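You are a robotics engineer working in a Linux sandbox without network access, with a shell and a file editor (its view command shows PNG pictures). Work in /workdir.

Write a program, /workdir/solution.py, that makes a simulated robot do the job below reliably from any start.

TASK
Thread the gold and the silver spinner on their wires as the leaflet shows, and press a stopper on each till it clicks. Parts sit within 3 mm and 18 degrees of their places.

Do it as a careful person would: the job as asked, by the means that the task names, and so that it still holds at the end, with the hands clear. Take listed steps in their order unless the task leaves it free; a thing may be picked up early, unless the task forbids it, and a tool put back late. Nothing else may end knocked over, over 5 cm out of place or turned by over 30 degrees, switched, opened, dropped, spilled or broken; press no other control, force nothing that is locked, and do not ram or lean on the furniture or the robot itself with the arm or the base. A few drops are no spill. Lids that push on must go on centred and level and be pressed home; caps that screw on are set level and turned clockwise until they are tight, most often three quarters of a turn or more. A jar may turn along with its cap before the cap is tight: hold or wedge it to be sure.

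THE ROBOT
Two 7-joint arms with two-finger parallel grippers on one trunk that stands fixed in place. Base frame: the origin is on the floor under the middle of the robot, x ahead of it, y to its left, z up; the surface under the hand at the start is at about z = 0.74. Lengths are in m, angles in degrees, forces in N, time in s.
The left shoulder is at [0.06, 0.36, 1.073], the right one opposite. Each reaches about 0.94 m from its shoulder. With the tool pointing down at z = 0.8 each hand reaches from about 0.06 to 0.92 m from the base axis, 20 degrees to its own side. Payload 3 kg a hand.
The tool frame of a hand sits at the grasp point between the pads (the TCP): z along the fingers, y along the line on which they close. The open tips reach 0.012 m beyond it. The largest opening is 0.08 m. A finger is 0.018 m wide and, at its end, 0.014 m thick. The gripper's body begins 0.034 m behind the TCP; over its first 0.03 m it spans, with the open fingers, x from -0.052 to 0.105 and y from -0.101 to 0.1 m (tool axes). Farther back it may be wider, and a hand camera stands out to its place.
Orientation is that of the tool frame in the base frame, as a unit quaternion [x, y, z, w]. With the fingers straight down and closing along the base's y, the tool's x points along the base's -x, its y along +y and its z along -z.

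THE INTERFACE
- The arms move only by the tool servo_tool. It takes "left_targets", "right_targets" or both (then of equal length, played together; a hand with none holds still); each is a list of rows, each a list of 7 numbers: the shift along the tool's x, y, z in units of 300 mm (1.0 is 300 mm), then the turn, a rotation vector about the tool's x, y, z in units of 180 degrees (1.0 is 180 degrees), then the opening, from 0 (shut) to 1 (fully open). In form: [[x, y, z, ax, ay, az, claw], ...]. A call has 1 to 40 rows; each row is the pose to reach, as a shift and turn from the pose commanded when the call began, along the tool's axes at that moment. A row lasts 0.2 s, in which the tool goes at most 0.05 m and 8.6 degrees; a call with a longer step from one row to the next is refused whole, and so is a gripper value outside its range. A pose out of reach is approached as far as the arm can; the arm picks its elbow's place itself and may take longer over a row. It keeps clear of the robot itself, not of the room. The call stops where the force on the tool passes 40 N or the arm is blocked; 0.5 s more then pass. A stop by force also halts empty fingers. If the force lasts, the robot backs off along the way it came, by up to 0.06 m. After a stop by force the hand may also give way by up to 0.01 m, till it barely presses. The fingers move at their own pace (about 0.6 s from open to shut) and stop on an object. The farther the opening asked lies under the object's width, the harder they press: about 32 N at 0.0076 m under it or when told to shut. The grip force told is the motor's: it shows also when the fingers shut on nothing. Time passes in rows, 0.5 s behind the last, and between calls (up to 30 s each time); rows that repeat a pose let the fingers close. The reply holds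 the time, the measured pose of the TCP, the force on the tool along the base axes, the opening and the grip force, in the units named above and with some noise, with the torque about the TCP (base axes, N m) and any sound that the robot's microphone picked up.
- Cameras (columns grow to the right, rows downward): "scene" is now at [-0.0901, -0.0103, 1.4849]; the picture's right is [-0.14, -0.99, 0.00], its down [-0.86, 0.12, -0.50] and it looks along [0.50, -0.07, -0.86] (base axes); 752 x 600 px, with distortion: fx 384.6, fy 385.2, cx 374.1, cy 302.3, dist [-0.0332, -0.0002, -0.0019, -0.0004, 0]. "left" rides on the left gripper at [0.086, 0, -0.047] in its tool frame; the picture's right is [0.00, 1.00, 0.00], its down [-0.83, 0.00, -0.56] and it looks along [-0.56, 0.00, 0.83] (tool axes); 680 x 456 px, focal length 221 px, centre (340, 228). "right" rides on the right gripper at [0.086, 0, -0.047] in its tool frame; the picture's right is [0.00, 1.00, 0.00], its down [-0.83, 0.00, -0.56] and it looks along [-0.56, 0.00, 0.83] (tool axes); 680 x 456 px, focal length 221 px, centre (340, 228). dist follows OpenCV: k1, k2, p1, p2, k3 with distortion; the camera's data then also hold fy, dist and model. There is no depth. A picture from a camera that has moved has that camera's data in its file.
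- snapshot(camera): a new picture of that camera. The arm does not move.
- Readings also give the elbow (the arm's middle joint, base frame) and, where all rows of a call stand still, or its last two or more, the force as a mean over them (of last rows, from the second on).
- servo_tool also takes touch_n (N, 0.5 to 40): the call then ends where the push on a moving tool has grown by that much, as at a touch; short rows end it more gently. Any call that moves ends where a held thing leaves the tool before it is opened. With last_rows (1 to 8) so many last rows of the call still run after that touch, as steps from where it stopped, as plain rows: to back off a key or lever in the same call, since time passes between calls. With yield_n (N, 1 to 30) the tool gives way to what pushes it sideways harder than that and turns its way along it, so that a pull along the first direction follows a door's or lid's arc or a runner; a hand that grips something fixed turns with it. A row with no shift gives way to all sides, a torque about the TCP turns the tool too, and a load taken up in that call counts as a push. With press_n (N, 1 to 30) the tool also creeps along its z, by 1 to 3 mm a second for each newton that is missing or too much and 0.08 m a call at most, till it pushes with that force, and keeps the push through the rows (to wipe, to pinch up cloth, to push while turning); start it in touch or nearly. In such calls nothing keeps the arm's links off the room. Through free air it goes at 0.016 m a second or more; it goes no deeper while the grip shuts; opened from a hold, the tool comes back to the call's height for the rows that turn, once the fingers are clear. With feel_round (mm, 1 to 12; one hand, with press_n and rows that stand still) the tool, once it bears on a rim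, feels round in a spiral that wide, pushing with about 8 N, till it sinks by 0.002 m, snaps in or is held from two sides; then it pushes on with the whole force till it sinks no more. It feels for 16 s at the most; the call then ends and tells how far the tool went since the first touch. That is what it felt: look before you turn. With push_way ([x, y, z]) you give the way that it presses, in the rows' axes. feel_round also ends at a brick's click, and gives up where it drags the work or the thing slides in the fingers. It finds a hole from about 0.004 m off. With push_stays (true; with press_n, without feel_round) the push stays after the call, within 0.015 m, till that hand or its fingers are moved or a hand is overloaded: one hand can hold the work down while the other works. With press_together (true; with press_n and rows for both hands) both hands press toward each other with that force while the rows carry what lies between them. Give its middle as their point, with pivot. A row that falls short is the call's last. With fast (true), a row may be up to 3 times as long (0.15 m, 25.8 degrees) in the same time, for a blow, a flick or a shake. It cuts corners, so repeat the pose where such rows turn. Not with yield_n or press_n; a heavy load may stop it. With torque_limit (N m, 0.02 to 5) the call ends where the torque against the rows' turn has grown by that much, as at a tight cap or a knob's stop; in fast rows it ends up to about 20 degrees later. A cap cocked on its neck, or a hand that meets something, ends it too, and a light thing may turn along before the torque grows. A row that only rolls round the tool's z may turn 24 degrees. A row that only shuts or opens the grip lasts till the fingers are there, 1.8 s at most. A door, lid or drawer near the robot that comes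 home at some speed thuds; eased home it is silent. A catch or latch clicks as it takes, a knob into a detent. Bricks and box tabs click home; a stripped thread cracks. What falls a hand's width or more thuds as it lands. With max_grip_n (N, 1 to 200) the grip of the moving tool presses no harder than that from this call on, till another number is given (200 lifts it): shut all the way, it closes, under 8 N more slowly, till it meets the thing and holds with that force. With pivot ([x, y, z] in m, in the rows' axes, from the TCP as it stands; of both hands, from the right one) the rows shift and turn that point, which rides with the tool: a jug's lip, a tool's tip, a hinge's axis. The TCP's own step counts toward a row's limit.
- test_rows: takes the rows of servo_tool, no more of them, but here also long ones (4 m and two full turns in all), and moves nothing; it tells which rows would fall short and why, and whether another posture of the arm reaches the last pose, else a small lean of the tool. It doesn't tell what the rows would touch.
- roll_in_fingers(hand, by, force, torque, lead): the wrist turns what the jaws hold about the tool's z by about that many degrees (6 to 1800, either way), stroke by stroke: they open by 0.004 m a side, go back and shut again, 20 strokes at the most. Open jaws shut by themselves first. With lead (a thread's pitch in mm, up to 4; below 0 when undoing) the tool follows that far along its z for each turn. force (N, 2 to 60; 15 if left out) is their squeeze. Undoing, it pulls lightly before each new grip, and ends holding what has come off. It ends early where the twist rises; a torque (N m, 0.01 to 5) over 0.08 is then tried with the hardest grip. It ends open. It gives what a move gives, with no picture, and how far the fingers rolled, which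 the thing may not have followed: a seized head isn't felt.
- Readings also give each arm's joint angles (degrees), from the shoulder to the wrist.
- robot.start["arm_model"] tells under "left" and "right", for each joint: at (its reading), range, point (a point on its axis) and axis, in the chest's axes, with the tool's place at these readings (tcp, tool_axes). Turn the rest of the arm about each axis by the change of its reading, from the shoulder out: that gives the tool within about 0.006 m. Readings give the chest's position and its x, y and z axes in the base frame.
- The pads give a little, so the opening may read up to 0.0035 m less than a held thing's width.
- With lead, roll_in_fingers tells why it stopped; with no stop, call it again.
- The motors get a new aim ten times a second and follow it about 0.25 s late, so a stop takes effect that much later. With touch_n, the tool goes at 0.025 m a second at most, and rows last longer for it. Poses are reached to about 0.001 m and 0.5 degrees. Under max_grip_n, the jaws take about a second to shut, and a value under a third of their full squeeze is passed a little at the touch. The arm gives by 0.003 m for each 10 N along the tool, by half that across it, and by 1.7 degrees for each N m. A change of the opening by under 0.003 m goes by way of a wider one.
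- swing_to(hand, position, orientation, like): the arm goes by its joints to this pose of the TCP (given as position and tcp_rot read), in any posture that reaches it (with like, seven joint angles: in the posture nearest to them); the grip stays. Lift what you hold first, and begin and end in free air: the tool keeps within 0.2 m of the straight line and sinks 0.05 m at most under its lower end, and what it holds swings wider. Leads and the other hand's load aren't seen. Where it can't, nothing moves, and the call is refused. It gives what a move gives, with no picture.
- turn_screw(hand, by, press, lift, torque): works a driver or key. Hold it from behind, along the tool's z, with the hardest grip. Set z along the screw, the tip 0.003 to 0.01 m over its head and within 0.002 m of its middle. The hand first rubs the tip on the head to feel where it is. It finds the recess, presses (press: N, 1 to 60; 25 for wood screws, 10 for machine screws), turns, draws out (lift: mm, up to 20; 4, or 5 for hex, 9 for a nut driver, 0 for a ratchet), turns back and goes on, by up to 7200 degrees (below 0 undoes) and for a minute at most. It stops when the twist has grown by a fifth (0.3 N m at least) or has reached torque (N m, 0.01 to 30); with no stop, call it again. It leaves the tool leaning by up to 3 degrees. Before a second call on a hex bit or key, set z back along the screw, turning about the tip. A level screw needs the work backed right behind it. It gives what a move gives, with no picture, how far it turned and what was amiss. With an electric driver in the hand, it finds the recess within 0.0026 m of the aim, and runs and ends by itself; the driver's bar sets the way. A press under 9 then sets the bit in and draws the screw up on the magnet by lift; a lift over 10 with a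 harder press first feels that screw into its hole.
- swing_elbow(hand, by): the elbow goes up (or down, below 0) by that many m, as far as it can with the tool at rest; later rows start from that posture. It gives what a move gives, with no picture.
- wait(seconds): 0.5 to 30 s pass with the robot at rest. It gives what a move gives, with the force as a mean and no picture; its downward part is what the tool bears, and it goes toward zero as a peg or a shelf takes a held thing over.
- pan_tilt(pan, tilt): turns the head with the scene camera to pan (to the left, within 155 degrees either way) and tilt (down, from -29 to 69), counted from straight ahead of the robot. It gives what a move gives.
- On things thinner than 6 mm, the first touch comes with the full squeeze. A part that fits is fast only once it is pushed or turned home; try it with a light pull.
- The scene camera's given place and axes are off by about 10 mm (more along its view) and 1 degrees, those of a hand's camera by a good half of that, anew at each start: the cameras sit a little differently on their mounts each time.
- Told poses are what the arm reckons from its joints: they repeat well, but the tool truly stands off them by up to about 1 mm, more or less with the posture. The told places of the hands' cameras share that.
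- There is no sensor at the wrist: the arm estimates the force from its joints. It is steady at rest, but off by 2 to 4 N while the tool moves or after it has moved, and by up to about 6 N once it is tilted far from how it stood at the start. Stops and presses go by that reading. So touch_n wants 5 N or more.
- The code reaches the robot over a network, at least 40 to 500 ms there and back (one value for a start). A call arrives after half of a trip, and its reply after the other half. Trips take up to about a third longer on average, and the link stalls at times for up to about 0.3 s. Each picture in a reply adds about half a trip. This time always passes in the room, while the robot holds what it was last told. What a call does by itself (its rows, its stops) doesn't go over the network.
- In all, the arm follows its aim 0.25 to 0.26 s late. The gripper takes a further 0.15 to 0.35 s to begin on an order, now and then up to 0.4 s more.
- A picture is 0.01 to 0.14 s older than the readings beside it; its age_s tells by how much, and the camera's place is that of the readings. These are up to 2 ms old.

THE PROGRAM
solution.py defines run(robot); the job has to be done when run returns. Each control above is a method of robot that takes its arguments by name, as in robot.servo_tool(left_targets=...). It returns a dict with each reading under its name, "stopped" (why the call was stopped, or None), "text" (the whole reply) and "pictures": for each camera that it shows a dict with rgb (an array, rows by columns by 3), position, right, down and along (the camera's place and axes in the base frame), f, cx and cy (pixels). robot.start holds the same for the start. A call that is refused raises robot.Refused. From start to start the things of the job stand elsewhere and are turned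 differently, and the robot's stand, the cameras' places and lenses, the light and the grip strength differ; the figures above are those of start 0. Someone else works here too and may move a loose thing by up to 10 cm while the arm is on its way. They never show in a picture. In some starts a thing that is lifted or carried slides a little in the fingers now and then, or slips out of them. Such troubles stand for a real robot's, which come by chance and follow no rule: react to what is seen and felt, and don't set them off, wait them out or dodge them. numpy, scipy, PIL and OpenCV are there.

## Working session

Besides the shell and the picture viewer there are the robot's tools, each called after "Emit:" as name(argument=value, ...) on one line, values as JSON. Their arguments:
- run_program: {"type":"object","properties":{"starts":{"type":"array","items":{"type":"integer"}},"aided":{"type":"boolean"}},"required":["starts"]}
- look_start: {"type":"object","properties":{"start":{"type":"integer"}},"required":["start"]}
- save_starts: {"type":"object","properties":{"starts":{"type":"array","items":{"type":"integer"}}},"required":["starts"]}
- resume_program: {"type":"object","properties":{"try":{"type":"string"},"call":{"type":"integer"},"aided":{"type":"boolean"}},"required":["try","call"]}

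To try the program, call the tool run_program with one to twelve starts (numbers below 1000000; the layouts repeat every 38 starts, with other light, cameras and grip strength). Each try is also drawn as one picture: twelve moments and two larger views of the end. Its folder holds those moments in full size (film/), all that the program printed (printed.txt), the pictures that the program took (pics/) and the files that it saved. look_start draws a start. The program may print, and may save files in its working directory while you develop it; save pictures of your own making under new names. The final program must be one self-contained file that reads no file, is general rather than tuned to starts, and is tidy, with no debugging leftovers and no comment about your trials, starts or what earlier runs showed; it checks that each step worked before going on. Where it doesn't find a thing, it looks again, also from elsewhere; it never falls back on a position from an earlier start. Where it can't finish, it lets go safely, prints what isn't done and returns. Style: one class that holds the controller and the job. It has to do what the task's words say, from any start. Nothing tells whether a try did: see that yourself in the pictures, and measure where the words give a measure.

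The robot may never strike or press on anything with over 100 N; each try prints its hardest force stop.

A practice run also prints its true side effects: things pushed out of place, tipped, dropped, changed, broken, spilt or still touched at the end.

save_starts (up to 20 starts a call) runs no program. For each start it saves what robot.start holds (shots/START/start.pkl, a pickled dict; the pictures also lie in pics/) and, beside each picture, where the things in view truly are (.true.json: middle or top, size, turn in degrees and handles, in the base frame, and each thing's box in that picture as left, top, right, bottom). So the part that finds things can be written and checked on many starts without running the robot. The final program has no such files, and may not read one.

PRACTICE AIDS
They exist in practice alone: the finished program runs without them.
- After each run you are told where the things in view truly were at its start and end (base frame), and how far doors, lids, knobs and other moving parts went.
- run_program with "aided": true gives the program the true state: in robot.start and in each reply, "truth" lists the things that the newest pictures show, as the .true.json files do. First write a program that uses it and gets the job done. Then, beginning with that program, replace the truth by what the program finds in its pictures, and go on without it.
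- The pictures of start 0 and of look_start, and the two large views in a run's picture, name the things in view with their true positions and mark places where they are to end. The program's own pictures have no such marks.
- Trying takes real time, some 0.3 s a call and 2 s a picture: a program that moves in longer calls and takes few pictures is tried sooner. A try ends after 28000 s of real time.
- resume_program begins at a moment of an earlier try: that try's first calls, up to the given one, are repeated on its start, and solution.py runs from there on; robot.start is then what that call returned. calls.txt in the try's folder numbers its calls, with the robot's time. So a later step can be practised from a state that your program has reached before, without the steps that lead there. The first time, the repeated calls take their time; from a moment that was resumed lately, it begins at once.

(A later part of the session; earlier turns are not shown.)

```bash
cd /workdir; cut -c1-330 runs/008_start0/out.txt
```

```text
part [755.99 -39.9  747.84] 0.49761076912633384
down pos [757.5 -40.2 753. ] err [ 0.43 -0.26 -0.84] w 0.0346 0.2 F [1.1, 1.2, -1.1] None {'time_s': 12.2}
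grip pos [757.5 -40.2 753.8] err [0.  0.  0.8] w 0.0146 31.6 F [0.6, 0.7, -1.6] None {'time_s': 13.5, 'left_mean force': [-0.26, -0.8, 0.3], 'right_mean force': [0.99, 1.11, -1.44]}
gripped prior [1.31 0.81 5.16] zfix [3.21 0.48 5.16] free [2.67 0.56 5.57] 0.44
up pos [756.2 -40.3 929.7] err [-0.8 -0.3 -0.3] w 0.0146 32.1 F [0.9, 0.0, -1.2] None {'time_s': 16.9}
up prior [1.31 0.81 5.16] zfix [1.92 0.35 5.15] free [1.37 0.34 5.53] 0.60
hover prior [1.31 0.81 5.16] zfix [3.31 0.36 5.14] free [1.64 0.39 6.29] 0.51
jig [454.62 -42.06 739.83] 0.6851385496509385
hover (0, 0) pos [510.8 -48.4 897.7] err [0.05 0.43 0.31] w 0.0146 32.1 F [0.5, 0.4, 0.1] None {'time_s': 24.5, 'left_mean force': [-0.33, -0.9, -0.49], 'right_mean force': [0.45, 0.09, -0.06]}
in pos [510.9 -48.1 895. ] err [0.1 0.3 0.3] w 0.0146 32.3 F [0.0, 0.3, 1.6] None {'time_s': 26.5, 'left_mean force': [-0.31, -1.01, -0.39], 'right_mean force': [0.13, 0.33, 1.5]}
in pos [511.1 -48.1 891.7] err [ 0.2  0.  -0.3] w 0.0146 32.4 F [-0.6, 0.0, 0.4] None {'time_s': 28.4, 'left_mean force': [-0.12, -0.95, -0.6], 'right_mean force': [-0.56, 0.13, 0.62]}
in pos [511.  -48.3 888.3] err [-0.1 -0.2 -0.4] w 0.0146 31.9 F [0.8, 0.2, 0.6] None {'time_s': 30.4, 'left_mean force': [-0.22, -0.77, -0.65], 'right_mean force': [0.89, 0.45, 0.16]}
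in prior [1.31 0.81 5.16] zfix [2.7  0.39 5.16] free [1.34 0.39 6.07] 0.58
{'name': 'green bead', 'centre': [0.511, -0.048, 0.882], 'size': [0.016, 0.016, 0.015], 'yaw': -20.0, 'tilt': 2, 'foot_top_z': [0.874, 0.89]} [0.456, -0.042, 0.811]
hover prior [1.31 0.81 5.16] zfix [3.42 0.26 5.16] free [1.91 0.26 6.17] 0.57
jig [454.5  -42.16 739.96] 0.6978900956062387
hover (1, 0) pos [509.7 -49.2 897.6] err [0.02 0.06 0.08] w 0.0146 32.0 F [-1.2, 1.0, -0.7] None {'time_s': 38.1, 'left_mean force': [-0.02, -0.89, -1.42], 'right_mean force': [-1.26, 0.94, -0.67]}
in pos [510.2 -48.9 895. ] err [0.5 0.3 0.4] w 0.0146 31.9 F [0.5, 1.2, 0.2] None {'time_s': 40.1, 'left_mean force': [-0.06, -0.89, -1.22], 'right_mean force': [0.15, 1.03, 0.92]}
in pos [510.2 -48.9 891.7] err [ 0.   0.  -0.3] w 0.0146 32.0 F [0.4, -0.1, 0.9] None {'time_s': 42.1, 'left_mean force': [0.12, -0.8, -1.19], 'right_mean force': [0.59, -0.08, 0.77]}
in pos [510.3 -49.  888.8] err [ 0.1 -0.1  0.1] w 0.0146 32.2 F [1.2, 0.2, 0.0] None {'time_s': 44.1, 'left_mean force': [0.1, -0.88, -1.25], 'right_mean force': [0.99, 0.35, -0.04]}
in prior [1.31 0.81 5.16] zfix [2.3  0.56 5.16] free [1.39 0.56 5.76] 0.61
{'name': 'green bead', 'centre': [0.51, -0.049, 0.883], 'size': [0.016, 0.016, 0.015], 'yaw': -20.0, 'tilt': 2, 'foot_top_z': [0.875, 0.89]} [0.456, -0.042, 0.811]
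hover prior [1.31 0.81 5.16] zfix [3.37 0.42 5.16] free [1.67 0.43 6.31] 0.53
jig [454.66 -41.91 740.07] 0.6942477980463728
hover (0, 1.6) pos [510.8 -47.6 897.6] err [ 0.56 -0.42 -0.02] w 0.0146 32.0 F [0.8, 0.0, -0.2] None {'time_s': 51.9, 'left_mean force': [-0.29, -1.54, -1.0], 'right_mean force': [0.82, -0.2, 0.05]}
in pos [511.1 -47.4 895.4] err [0.3 0.2 0.8] w 0.0146 32.0 F [0.1, -0.3, 2.7] None {'time_s': 53.9, 'left_mean force': [-0.56, -1.72, -0.66], 'right_mean force': [0.4, -0.45, 2.3]}
in pos [511.  -47.7 891.7] err [-0.1 -0.3 -0.7] w 0.0146 31.9 F [0.5, -0.8, 0.9] None {'time_s': 55.9, 'left_mean force': [-0.41, -1.63, -0.59], 'right_mean force': [0.74, -0.85, 0.88]}
in pos [510.9 -47.6 889. ] err [-0.1  0.1  0.3] w 0.0146 32.1 F [0.4, -1.1, 0.9] None {'time_s': 57.8, 'left_mean force': [-0.12, -1.31, -0.25], 'right_mean force': [0.28, -0.97, 1.26]}
in prior [1.31 0.81 5.16] zfix [3.19 0.34 5.16] free [1.68 0.35 6.18] 0.57
{'name': 'green bead', 'centre': [0.511, -0.048, 0.883], 'size': [0.016, 0.016, 0.015], 'yaw': -20.0, 'tilt': 2, 'foot_top_z': [0.875, 0.89]} [0.456, -0.042, 0.811]
hover prior [1.31 0.81 5.16] zfix [2.5  0.27 5.16] free [1.31 0.28 5.97] 0.59
jig [454.78 -42.04 740.1 ] 0.6721529371458297
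hover (-2.2, 0) pos [513.  -48.2 898. ] err [ 0.03 -0.16  0.34] w 0.0146 32.2 F [0.3, 0.7, -1.9] None {'time_s': 65.6, 'left_mean force': [-0.3, -0.76, -0.7], 'right_mean force': [0.2, 0.61, -1.91]}
in pos [513.2 -48.2 896.8] err [0.2 0.  1.8] w 0.0146 31.6 F [-0.1, -1.5, 2.9] None {'time_s': 67.5, 'left_mean force': [-0.3, -0.78, -0.72], 'right_mean force': [-0.14, -1.56, 3.2]}
in pos [513.4 -47.8 896.7] err [0.2 0.4 2.9] w 0.0146 32.0 F [0.7, -2.5, 9.2] None {'time_s': 69.5, 'left_mean force': [-0.43, -0.83, -0.58], 'right_mean force': [0.55, -2.7, 9.33]}
in pos [515.1 -47.3 894.6] err [1.7 0.5 0.9] w 0.0144 32.2 F [3.3, 1.1, 10.8] None {'time_s': 71.3, 'left_mean force': [-0.5, -1.08, -0.59], 'right_mean force': [3.13, 1.19, 10.81]}
in prior [1.31 0.81 5.16] zfix [1.31 0.52 5.16] free [1.09 0.54 5.3 ] 0.55
{'name': 'green bead', 'centre': [0.515, -0.047, 0.889], 'size': [0.016, 0.016, 0.015], 'yaw': -17.0, 'tilt': 16, 'foot_top_z': [0.879, 0.899]} [0.456, -0.042, 0.811]
hover prior [1.31 0.81 5.16] zfix [2.1  0.31 5.15] free [1.39 0.31 5.62] 0.53
jig [454.59 -42.02 740.12] 0.6728368942265512
hover (0, 0) pos [511.  -49.6 898. ] err [ 0.29 -0.79  0.32] w 0.0144 31.8 F [0.3, 0.1, 0.1] None {'time_s': 79.0, 'left_mean force': [0.17, -0.35, -0.29], 'right_mean force': [0.06, 0.51, 0.19]}
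in pos [511.9 -48.8 895.5] err [0.9 0.8 0.5] w 0.0144 32.2 F [1.5, 1.8, 3.3] None {'time_s': 81.0, 'left_mean force': [0.45, -0.62, -0.26], 'right_mean force': [1.4, 1.53, 3.18]}
in pos [511.9 -48.5 891.9] err [ 0.   0.3 -0.6] w 0.0144 31.4 F [2.1, 1.7, 1.5] None {'time_s': 83.0, 'left_mean force': [0.51, -0.67, -0.26], 'right_mean force': [2.91, 2.31, 1.38]}
in pos [511.5 -48.2 888.9] err [-0.4  0.3  0. ] w 0.0144 31.9 F [4.6, 2.3, 0.7] None {'time_s': 84.9, 'left_mean force': [0.66, -0.82, 0.02], 'right_mean force': [4.71, 2.3, 0.7]}
in prior [1.31 0.81 5.16] zfix [1.64 0.06 5.16] free [1.37 0.06 5.34] 0.57
{'name': 'green bead', 'centre': [0.511, -0.048, 0.883], 'size': [0.016, 0.016, 0.015], 'yaw': -17.0, 'tilt': 16, 'foot_top_z': [0.873, 0.893]} [0.456, -0.042, 0.811]
deep pos [510.8 -48.6 865.3] err [ 0.1  1.2 -0.1] w 0.0141 31.9 F [-0.9, -0.7, 0.0] None {'time_s': 90.0}
side pos [511.9 -48.5 865.1] err [-1.9  0.1 -0.2] w 0.0139 32.2 F [-6.0, 1.1, 0.3] None {'time_s': 92.2, 'left_mean force': [0.8, -0.68, -0.1], 'right_mean force': [-6.06, 0.98, 0.59]}
{'name': 'spinner jig', 'centre': [0.456, -0.042, 0.811], 'size': [0.2, 0.075, 0.143], 'yaw': -7.0, 'tilt': 0, 'foot_top_z': [0.74, 0.883]}
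side pos [511.5 -48.9 865.1] err [ 2.6 -0.4  0. ] w 0.0139 31.8 F [-0.3, 1.1, -0.3] None {'time_s': 94.4, 'left_mean force': [0.92, -0.57, 0.12], 'right_mean force': [-0.55, 1.6, -0.03]}
open pos [511.5 -48.9 865.1] err [0. 0. 0.] w 0.0349 0.0 F [0.1, 0.5, -0.3] None {'time_s': 95.8, 'left_mean force': [0.86, -0.54, 0.15], 'right_mean force': [-0.12, 0.85, -0.16]}
{'name': 'green bead', 'centre': [0.51, -0.048, 0.794], 'size': [0.016, 0.016, 0.015], 'yaw': -5.0, 'tilt': 0, 'foot_top_z': [0.787, 0.802]}
part [ 753.13 -102.76  746.43] 0.43636454352363246
down pos [ 753.7 -103.3  753.1] err [-0.51 -0.5  -0.13] w 0.0349 0.1 F [-0.6, -0.1, -1.2] None {'time_s': 106.3}
grip pos [ 753.7 -103.3  752.9] err [ 0.   0.  -0.2] w 0.0108 31.7 F [-0.6, 0.3, -1.9] None {'time_s': 107.8, 'left_mean force': [-0.14, -0.81, 1.26], 'right_mean force': [-0.52, 0.45, -2.08]}
gripped prior [0.39 0.67 6.67] zfix [-1.27  0.3   6.68] free [-1.21  0.3   6.64] 0.45
up pos [ 753.9 -102.9  929.4] err [-0.1  0.1 -0.6] w 0.0108 32.1 F [-0.8, -1.6, -2.1] None {'time_s': 111.2}
up prior [0.39 0.67 6.67] zfix [-4.16  0.47  6.67] free [-2.79  0.45  5.74] 0.50
hover prior [0.39 0.67 6.67] zfix [-1.83  0.57  6.68] free [-2.86  0.58  7.36] 0.43
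jig [454.66 -42.02 740.13] 0.6836029493786179
hover (0, 0) pos [510.1 -49.3 897.4] err [ 0.23 -0.29 -0.9 ] w 0.0108 31.4 F [2.0, -0.1, -0.9] None {'time_s': 120.5, 'left_mean force': [0.02, -1.26, 0.08], 'right_mean force': [1.45, 0.04, -0.98]}
press pos [510.  -49.3 896.1] err [-0.1  0.   0.7] w 0.0108 32.2 F [0.4, 0.2, -1.1] None {'time_s': 122.3, 'left_mean force': [-0.01, -1.12, 0.32], 'right_mean force': [0.44, 0.03, -0.99]}
press prior [0.39 0.67 6.67] zfix [-2.35  0.19  6.68] free [-3.25  0.21  7.26] 0.42
press pos [510.2 -49.2 894.1] err [0.2 0.1 0. ] w 0.0108 32.2 F [1.3, 0.0, -1.0] None {'time_s': 124.9, 'left_mean force': [0.07, -1.28, 0.46], 'right_mean force': [0.94, 0.16, -1.1]}
press pos [510.3 -49.1 891.9] err [ 0.1  0.1 -0.2] w 0.0108 31.7 F [0.1, 0.3, -0.3] None {'time_s': 126.7, 'left_mean force': [0.06, -1.27, 0.65], 'right_mean force': [0.26, 0.54, -0.35]}
press prior [0.39 0.67 6.67] zfix [-1.83  0.35  6.68] free [-2.84  0.35  7.34] 0.47
press pos [510.3 -49.1 889.9] err [0. 0. 0.] w 0.0108 31.6 F [0.5, 0.4, -0.2] None {'time_s': 129.1, 'left_mean force': [0.03, -1.28, 0.76], 'right_mean force': [0.41, 0.18, -0.17]}
press pos [510.4 -49.1 887.9] err [0.1 0.  0. ] w 0.0108 32.4 F [0.2, 0.2, -0.4] None {'time_s': 130.9, 'left_mean force': [0.05, -1.07, 0.87], 'right_mean force': [0.29, 0.1, -0.2]}
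press prior [0.39 0.67 6.67] zfix [-1.5   0.53  6.68] free [-2.9   0.55  7.62] 0.42
press pos [509.9 -48.9 886.8] err [-0.5  0.2  0.9] w 0.0108 32.1 F [0.2, 0.1, 2.7] None {'time_s': 133.1, 'left_mean force': [-0.11, -1.0, 0.97], 'right_mean force': [0.18, 0.1, 2.11], 'heard': 'snap'}
press pos [510.  -48.8 886.7] err [0.1 0.1 1.9] w 0.0108 31.9 F [-1.1, -1.0, 7.5] None {'time_s': 134.9, 'left_mean force': [-0.04, -1.0, 1.13], 'right_mean force': [-1.24, -1.19, 7.42]}
press prior [0.39 0.67 6.67] zfix [-1.96  0.52  6.69] free [-2.93  0.53  7.35] 0.45
press pos [510.1 -48.8 886.4] err [0.1 0.  1.7] w 0.0108 32.1 F [-2.2, -2.0, 8.9] None {'time_s': 137.5, 'left_mean force': [-0.16, -0.8, 1.24], 'right_mean force': [-1.31, -2.01, 8.62]}
press pos [510.2 -48.8 886.3] err [0.1 0.  1.9] w 0.0108 32.0 F [-3.0, -2.9, 12.0] None {'time_s': 139.2, 'left_mean force': [-0.11, -0.78, 1.46], 'right_mean force': [-3.55, -3.36, 13.0]}
press prior [0.39 0.67 6.67] zfix [-2.15  0.71  6.7 ] free [-2.83  0.69  7.15] 0.46
press pos [510.5 -48.7 885.7] err [0.3 0.1 1.4] w 0.0108 32.4 F [-4.2, -3.3, 17.4] None {'time_s': 141.8, 'left_mean force': [-0.03, -0.8, 1.48], 'right_mean force': [-4.54, -3.32, 17.46]}
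press pos [510.6 -48.6 885.2] err [0.1 0.1 1.5] w 0.0108 31.5 F [-5.4, -3.1, 19.2] None {'time_s': 143.5, 'left_mean force': [0.01, -0.57, 1.67], 'right_mean force': [-5.53, -2.92, 19.31]}
press prior [0.39 0.67 6.67] zfix [-3.47  0.4   6.71] free [-2.67  0.39  6.18] 0.46
open pos [510.7 -48.7 884.9] err [ 0.1 -0.1 -0.3] w 0.0349 0.0 F [0.7, 0.8, -0.2] None {'time_s': 146.2, 'left_mean force': [-0.07, -1.09, 1.84], 'right_mean force': [0.67, 0.89, -0.15], 'heard': 'pop'}
[{'name': 'spinner jig', 'centre': [0.456, -0.042, 0.811], 'size': [0.2, 0.075, 0.143], 'yaw': -7.0, 'tilt': 0, 'foot_top_z': [0.74, 0.883]}, {'name': 'red bead', 'centre': [0.781, 0.016, 0.747], 'size': [0.016, 0.016, 0.015], 'yaw': 127.0, 'tilt': 0, 'foot_top_z': [0.74, 0.755]}, {'name': 'brass spinner body', 'centre': [0.765,
```

```bash
cd /workdir && ls . src dev runs && cat src/10_head.py src/20_shapes.py src/25_kit.py src/30_vision.py
```

```text
.:
dev
pics
runs
shots
solution.py
src
start0

dev:
base.py
blade0.py
cal0.pkl
cal0.py
edge0.py
exp1.py
fing0.py
grid.py
jig0.py
l.png
lib.py
m.png
meas.py
meas2.py
mont.py
ortho0.py
pad0.py
truth.py

runs:
002_start1
004_start0
005_start5
006_start0
006_start29
006_start6
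006_start8
007_start22
007_start34
008_start0

src:
10_head.py
20_shapes.py
25_kit.py
30_vision.py
"""Threads the gold and the silver pike spinner on the jig's wires and caps them.

All lengths are in metres and all poses are 4 x 4 matrices in the base frame,
unless a name or a docstring says otherwise.
"""
import itertools
from types import SimpleNamespace as Record

import cv2
import numpy as np
from scipy import ndimage
from scipy.optimize import least_squares
from scipy.spatial.transform import Rotation

MM = 1e-3
DEG = np.pi / 180
X, Y, Z = np.eye(3)
TABLE = 0.74


# ---------------------------------------------------------------- geometry

def unit(vector):
    return vector / (np.linalg.norm(vector, axis=-1, keepdims=True) + 1e-12)


def rotation(vector):
    return Rotation.from_rotvec(vector).as_matrix()


def rotation_vector(matrix):
    return Rotation.from_matrix(matrix).as_rotvec()


def angle_between(a, b):
    return np.arccos(np.clip(np.sum(unit(a) * unit(b), axis=-1), -1, 1))


def pose(place=(0, 0, 0), turn=np.eye(3)):
    """One pose, or a batch of them if the place or the turn is a batch."""
    place, turn = np.asarray(place, float), np.asarray(turn, float)
    result = np.zeros(np.broadcast_shapes(place.shape[:-1], turn.shape[:-2]) + (4, 4))
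    result[..., :3, :3], result[..., :3, 3], result[..., 3, 3] = turn, place, 1
    return result


def place_of(frame):
    return frame[..., :3, 3]


def turn_of(frame):
    return frame[..., :3, :3]


def inverse(frame):
    return np.linalg.inv(frame)


def apply(frame, points):
    """Carries a point or rows of points out of a frame, or out of each of a batch."""
    points = np.asarray(points, float)
    if points.ndim == 1:
        return turn_of(frame) @ points + place_of(frame)
    return points @ np.swapaxes(turn_of(frame), -1, -2) + place_of(frame)[..., None, :]


def shifted(frame, shift):
    return pose(place_of(frame) + shift, turn_of(frame))


def grid(*axes):
    return np.stack(np.meshgrid(*axes, indexing="ij"), -1).reshape(-1, len(axes))


def spaced(low, high, step):
    return np.linspace(low, high, 1 + int(np.ceil(np.linalg.norm(np.subtract(high, low)) / step)))


# ---------------------------------------------------------------- shapes
# A shape is what a thing shows of itself as edges. Its makers take millimetres.
# A crease row: point, tangent, the normals of two faces, and the least cosine
# between one of these and the line of sight at which the crease is seen.
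# A flank row (the side of a turned part): centre, radius, normal (outward, up).

def line(start, end, count, face=Z, least=-1.0):
    start, end = np.array(start, float), np.array(end, float)
    return [[*(start + (end - start) * (k + 0.5) / count) * MM, *unit(end - start), *face, *face, least]
            for k in range(count)]


def frame_lines(corners, step):
    return [row for a, b in zip(corners, np.roll(corners, -1, axis=0))
            for row in line(a, b, max(2, round(np.linalg.norm(b - a) / step)))]


def rectangle(x, y, z, half_x, half_y, step):
    return frame_lines([(x + i * half_x, y + j * half_y, z) for i, j in ((-1, -1), (1, -1), (1, 1), (-1, 1))], step)


def ring(radius, z, slopes, count, least=0.1):
    """A circle round the z axis; slopes are the elevations of its two faces' normals in degrees."""
    rows = []
    for angle in (np.arange(count) + 0.5) * 2 * np.pi / count:
        out = np.cos(angle) * X + np.sin(angle) * Y
        first, second = (np.cos(s * DEG) * out + np.sin(s * DEG) * Z for s in slopes)
        rows.append([*(radius * out + z * Z) * MM, *np.cross(Z, out), *first, *second, least])
    return rows


def flank(profile, step, x=0.0):
    """The side of a turned part from its profile of (radius, z) pairs, bottom first."""
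    rows = []
    for low, high in itertools.pairwise(np.array(profile, float)):
        count = max(1, round(np.linalg.norm(high - low) / step))
        widening, rise = unit(high - low)
        for radius, z in low + np.outer((np.arange(count) + 0.5) / count, high - low):
            rows.append([x * MM, 0, z * MM, radius * MM, rise, -widening])
    return rows


def shape(creases=(), flanks=(), ball=0.0):
    return Record(creases=np.reshape(creases, (-1, 13)), flanks=np.reshape(flanks, (-1, 6)), ball=ball * MM)


def outline(form, poses, eye):
    """For a batch of poses: edge points, the normals of their planes of sight, and which are seen."""
    eye = np.einsum("bji,bj->bi", turn_of(poses), eye - place_of(poses))[:, None]
    rows = form.creases
    sight = unit(eye - rows[:, :3])
    points = [np.broadcast_to(rows[:, :3], sight.shape)]
    normals = [np.cross(rows[:, 3:6], sight)]
    seen = [np.maximum((sight * rows[:, 6:9]).sum(-1), (sight * rows[:, 9:12]).sum(-1)) > rows[:, 12]]
    if len(form.flanks):
        centre, (radius, outward, upward) = form.flanks[:, :3], form.flanks[:, 3:].T
        reach = eye - centre
        toward = unit(reach * [1, 1, 0])
        cosine = (radius - upward * reach[..., 2] / outward) / np.hypot(reach[..., 0], reach[..., 1])
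        sine = np.sqrt(np.clip(1 - cosine ** 2, 0, 1))
        for side in (-1, 1):
            out = np.clip(cosine, -1, 1)[..., None] * toward + side * sine[..., None] * np.cross(Z, toward)
            points.append(centre + radius[:, None] * out)
            normals.append(outward[:, None] * out + upward[:, None] * Z)
            seen.append(sine > 0.3)
    if form.ball:
        toward = unit(eye)
        first = unit(np.cross(toward, Z + 1e-3 * X))
        angles = np.arange(28)[:, None] * 2 * np.pi / 28
        sine = form.ball / np.linalg.norm(eye, axis=-1, keepdims=True)
        out = sine * toward + np.sqrt(np.abs(1 - sine ** 2)) * (np.cos(angles) * first
                                                               + np.sin(angles) * np.cross(toward, first))
        points.append(form.ball * out)
        normals.append(out)
        seen.append(np.abs(out[..., 2]) < 0.92)
    return (apply(poses, np.concatenate(points, 1)),
            np.concatenate(normals, 1) @ np.swapaxes(turn_of(poses), 1, 2), np.concatenate(seen, 1))


# ---------------------------------------------------------------- the kit and the hand

def mouth(z, depth=1.0):
    """The chamfered end of a bore at height z."""
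    side = np.sign(z)
    facing = (90 * side, 90 * side)
    return ring(2.5, z, facing, 10, least=0.25) + ring(1.5, z - side * depth, facing, 10, least=0.6)


def blade_rim(count):
    """The rim of the leaf, in millimetres from the middle of its sleeve."""
    angle = np.linspace(0.25, 2 * np.pi - 0.25, count)
    return ([8.55, 0, 1.1] + np.outer(1 - np.cos(angle), [12.0, 0, -17.15])
            + np.outer(11.93 * np.sin(angle) * (1 - 0.23 * np.cos(angle)), Y))


def pads_shape(opening):
    rows = []
    for side in (-1, 1):
        def at(x, back, z):
            return x, side * (opening / 2 / MM + back), z
        rows += (line(at(8.8, 2, 9.68), at(8.8, 7, 9.68), 5) + line(at(8.8, 9.08, 7.5), at(8.8, 9.08, -4), 8)
                 + line(at(7, 8.15, -5.34), at(-7, 8.15, -5.34), 6) + line(at(-8.8, 2, -5.34), at(-8.8, 7, -5.34), 5))
    return shape(rows)


WIRE_X, WIRE_TIP, CHUCK_TOP = 55 * MM, 143 * MM, 47 * MM
JIG_LABELS = [row for x in (-55, 55) for row in rectangle(x, -25.4, 25.2, 32.25, 9.72, 5)]
JIG_WIRES = [row for x in (-55, 55) for row in flank([(1, 55), (1, 141)], 4, x)]
JIG = shape(JIG_LABELS, JIG_WIRES)


# ---------------------------------------------------------------- fitting shapes to pictures
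# A view: rgb, camera (pose; x right, y down, z along), f, centre, hidden (a mask) and edges.

DIRECTIONS = 12


def project(view, points):
    """Pixels and depths of points."""
    local = (points - place_of(view.camera)) @ turn_of(view.camera)
    depth = np.maximum(local[..., 2], 1e-3)
    return view.centre + view.f * local[..., :2] / depth[..., None], depth


def pixel_index(view, pixels):
    """Row and column of pixels, and whether they show the scene."""
    rows, columns = view.hidden.shape
    row = np.clip(np.rint(pixels[..., 1]), 0, rows - 1).astype(int)
    column = np.clip(np.rint(pixels[..., 0]), 0, columns - 1).astype(int)
    return row, column, ~view.hidden[row, column]


def find_edges(rgb):
    """Sub-pixel edge points and, for each direction, a map of the nearest one."""
    smooth = cv2.GaussianBlur(rgb.astype(np.float32), (0, 0), 0.8)
    slopes = [cv2.Sobel(smooth, -1, *order) for order in ((1, 0), (0, 1))]
    sample = slopes[0][::3, ::3].reshape(-1, 3)
    size = np.linalg.norm(sample, axis=1)
    grain = max(np.sqrt(np.mean(size[size <= np.percentile(size, 70)] ** 2)), 2.0)
    opponents = np.float32([[0.58, 0.58, 0.58], [1.3, 0, -1.3], [0.75, -1.5, 0.75]]) / grain
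    across, down = (cv2.transform(slope, opponents) for slope in slopes)
    a, b = (across ** 2 - down ** 2).sum(2), 2 * (across * down).sum(2)
    strength, angle = np.sqrt(np.hypot(a, b)), np.arctan2(b, a) / 2
    row, column = np.indices(strength.shape, dtype=np.float32)
    cosine, sine = np.cos(angle), np.sin(angle)
    ahead, behind, far_ahead, far_behind = (
        cv2.remap(strength, column + step * cosine, row + step * sine, cv2.INTER_LINEAR) for step in (1, -1, 3, -3))
    crisp = strength - 1.3 * np.minimum(far_ahead, far_behind)
    peak = (strength > ahead) & (strength >= behind) & (crisp > 2.2)
    offset = 0.5 * (ahead - behind)[peak] / (2 * strength - ahead - behind)[peak]
    normal = np.stack([cosine[peak], sine[peak]], 1)
    number = np.zeros(strength.shape, np.int32)
    number[peak] = np.arange(peak.sum())
    nearest = np.zeros((DIRECTIONS, *strength.shape), np.min_scalar_type(peak.sum()))
    for k in range(DIRECTIONS):
        alike = peak & (np.abs(np.cos(angle - k * np.pi / DIRECTIONS)) > np.cos(21 * DEG))
        nearest[k] = number[tuple(ndimage.distance_transform_edt(~alike, return_distances=False, return_indices=True))]
    return Record(place=np.stack([column[peak], row[peak]], 1) + offset[:, None] * normal, normal=normal,
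                  weight=crisp[peak] / (crisp[peak] + 3), nearest=nearest)


def match(form, poses, view, width):
    """Pairs a shape's outline with a view's edges; width is the reach of a pairing in pixels."""
    if view.edges is None:
        view.edges = find_edges(view.rgb)
    points, normals, seen = outline(form, poses, place_of(view.camera))
    pixels, depth = project(view, points)
    row, column, shown = pixel_index(view, pixels)
    flat = normals @ view.camera[:3, :2]
    length = np.linalg.norm(flat, axis=-1) + 1e-9
    direction = np.rint(np.arctan2(flat[..., 1], flat[..., 0]) * DIRECTIONS / np.pi).astype(int) % DIRECTIONS
    edge = view.edges.nearest[direction, row, column]
    gap = view.edges.place[edge] - pixels
    miss = (gap * flat).sum(-1) / length
    aside = np.maximum((gap ** 2).sum(-1) - miss ** 2 - 0.5, 0)
    support = (seen & shown) * view.edges.weight[edge] * np.exp(-(miss ** 2 + 0.5 * aside) / (2 * width ** 2))
    return Record(points=points, pull=normals * (view.f / (depth * length))[..., None], miss=miss,
                  support=support, seen=seen, shown=seen & shown)


def score(form, poses, views, width=0.8):
    """The share of a shape's outline that the views bear out, for a batch of poses."""
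    support, count = np.zeros(len(poses)), np.zeros(len(poses))
    for view in views:
        for start in range(0, len(poses), 500):
            batch = slice(start, start + 500)
            pairs = match(form, poses[batch], view, width)
            support[batch] += pairs.support.sum(1)
            count[batch] += pairs.shown.sum(1) + 0.1 * pairs.seen.sum(1) / len(views)
    return support / np.maximum(count, 1)


def refine(form, poses, views, slack, widths, anchors=None):
    """Draws a batch of poses onto the edges.

    slack holds the standard deviations of a pose about its anchor: three shifts and three turns.
    """
    anchors = poses if anchors is None else anchors
    stiffness = 1 / np.maximum(slack, 1e-6) ** 2
    for width in widths:
        drift = np.hstack([place_of(poses) - place_of(anchors),
                           rotation_vector(turn_of(poses) @ np.swapaxes(turn_of(anchors), -1, -2))])
        system, force = np.diag(stiffness) + np.zeros((len(poses), 6, 6)), -stiffness * drift
        for view in views:
            pairs = match(form, poses, view, width)
            slope = np.concatenate([pairs.pull, np.cross(pairs.points - place_of(poses)[:, None], pairs.pull)], -1)
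            weighted = np.swapaxes(slope * (pairs.support / width ** 2)[..., None], 1, 2)
            system = system + weighted @ slope
            force = force + (weighted @ pairs.miss[..., None])[..., 0]
        step = np.linalg.solve(system, force[..., None])[..., 0]
        poses = pose(place_of(poses) + step[:, :3], rotation(step[:, 3:]) @ turn_of(poses))
    return poses


def fit(form, guesses, views, slack, reach=3.0, keep=60):
    """The pose that explains the edges best, and its score; reach is how many pixels a guess may be off."""
    guesses = anchors = np.reshape(guesses, (-1, 4, 4))
    for width in np.geomspace(reach, 0.8, 4):
        if len(guesses) > keep:
            best = np.argsort(-score(form, guesses, views, width))[:keep]
            guesses, anchors = guesses[best], anchors[best]
        guesses = refine(form, guesses, views, slack, [width] * 3, anchors)
        keep = max(keep // 2, 4)
    scores = score(form, guesses, views)
    return guesses[scores.argmax()], scores.max()
```

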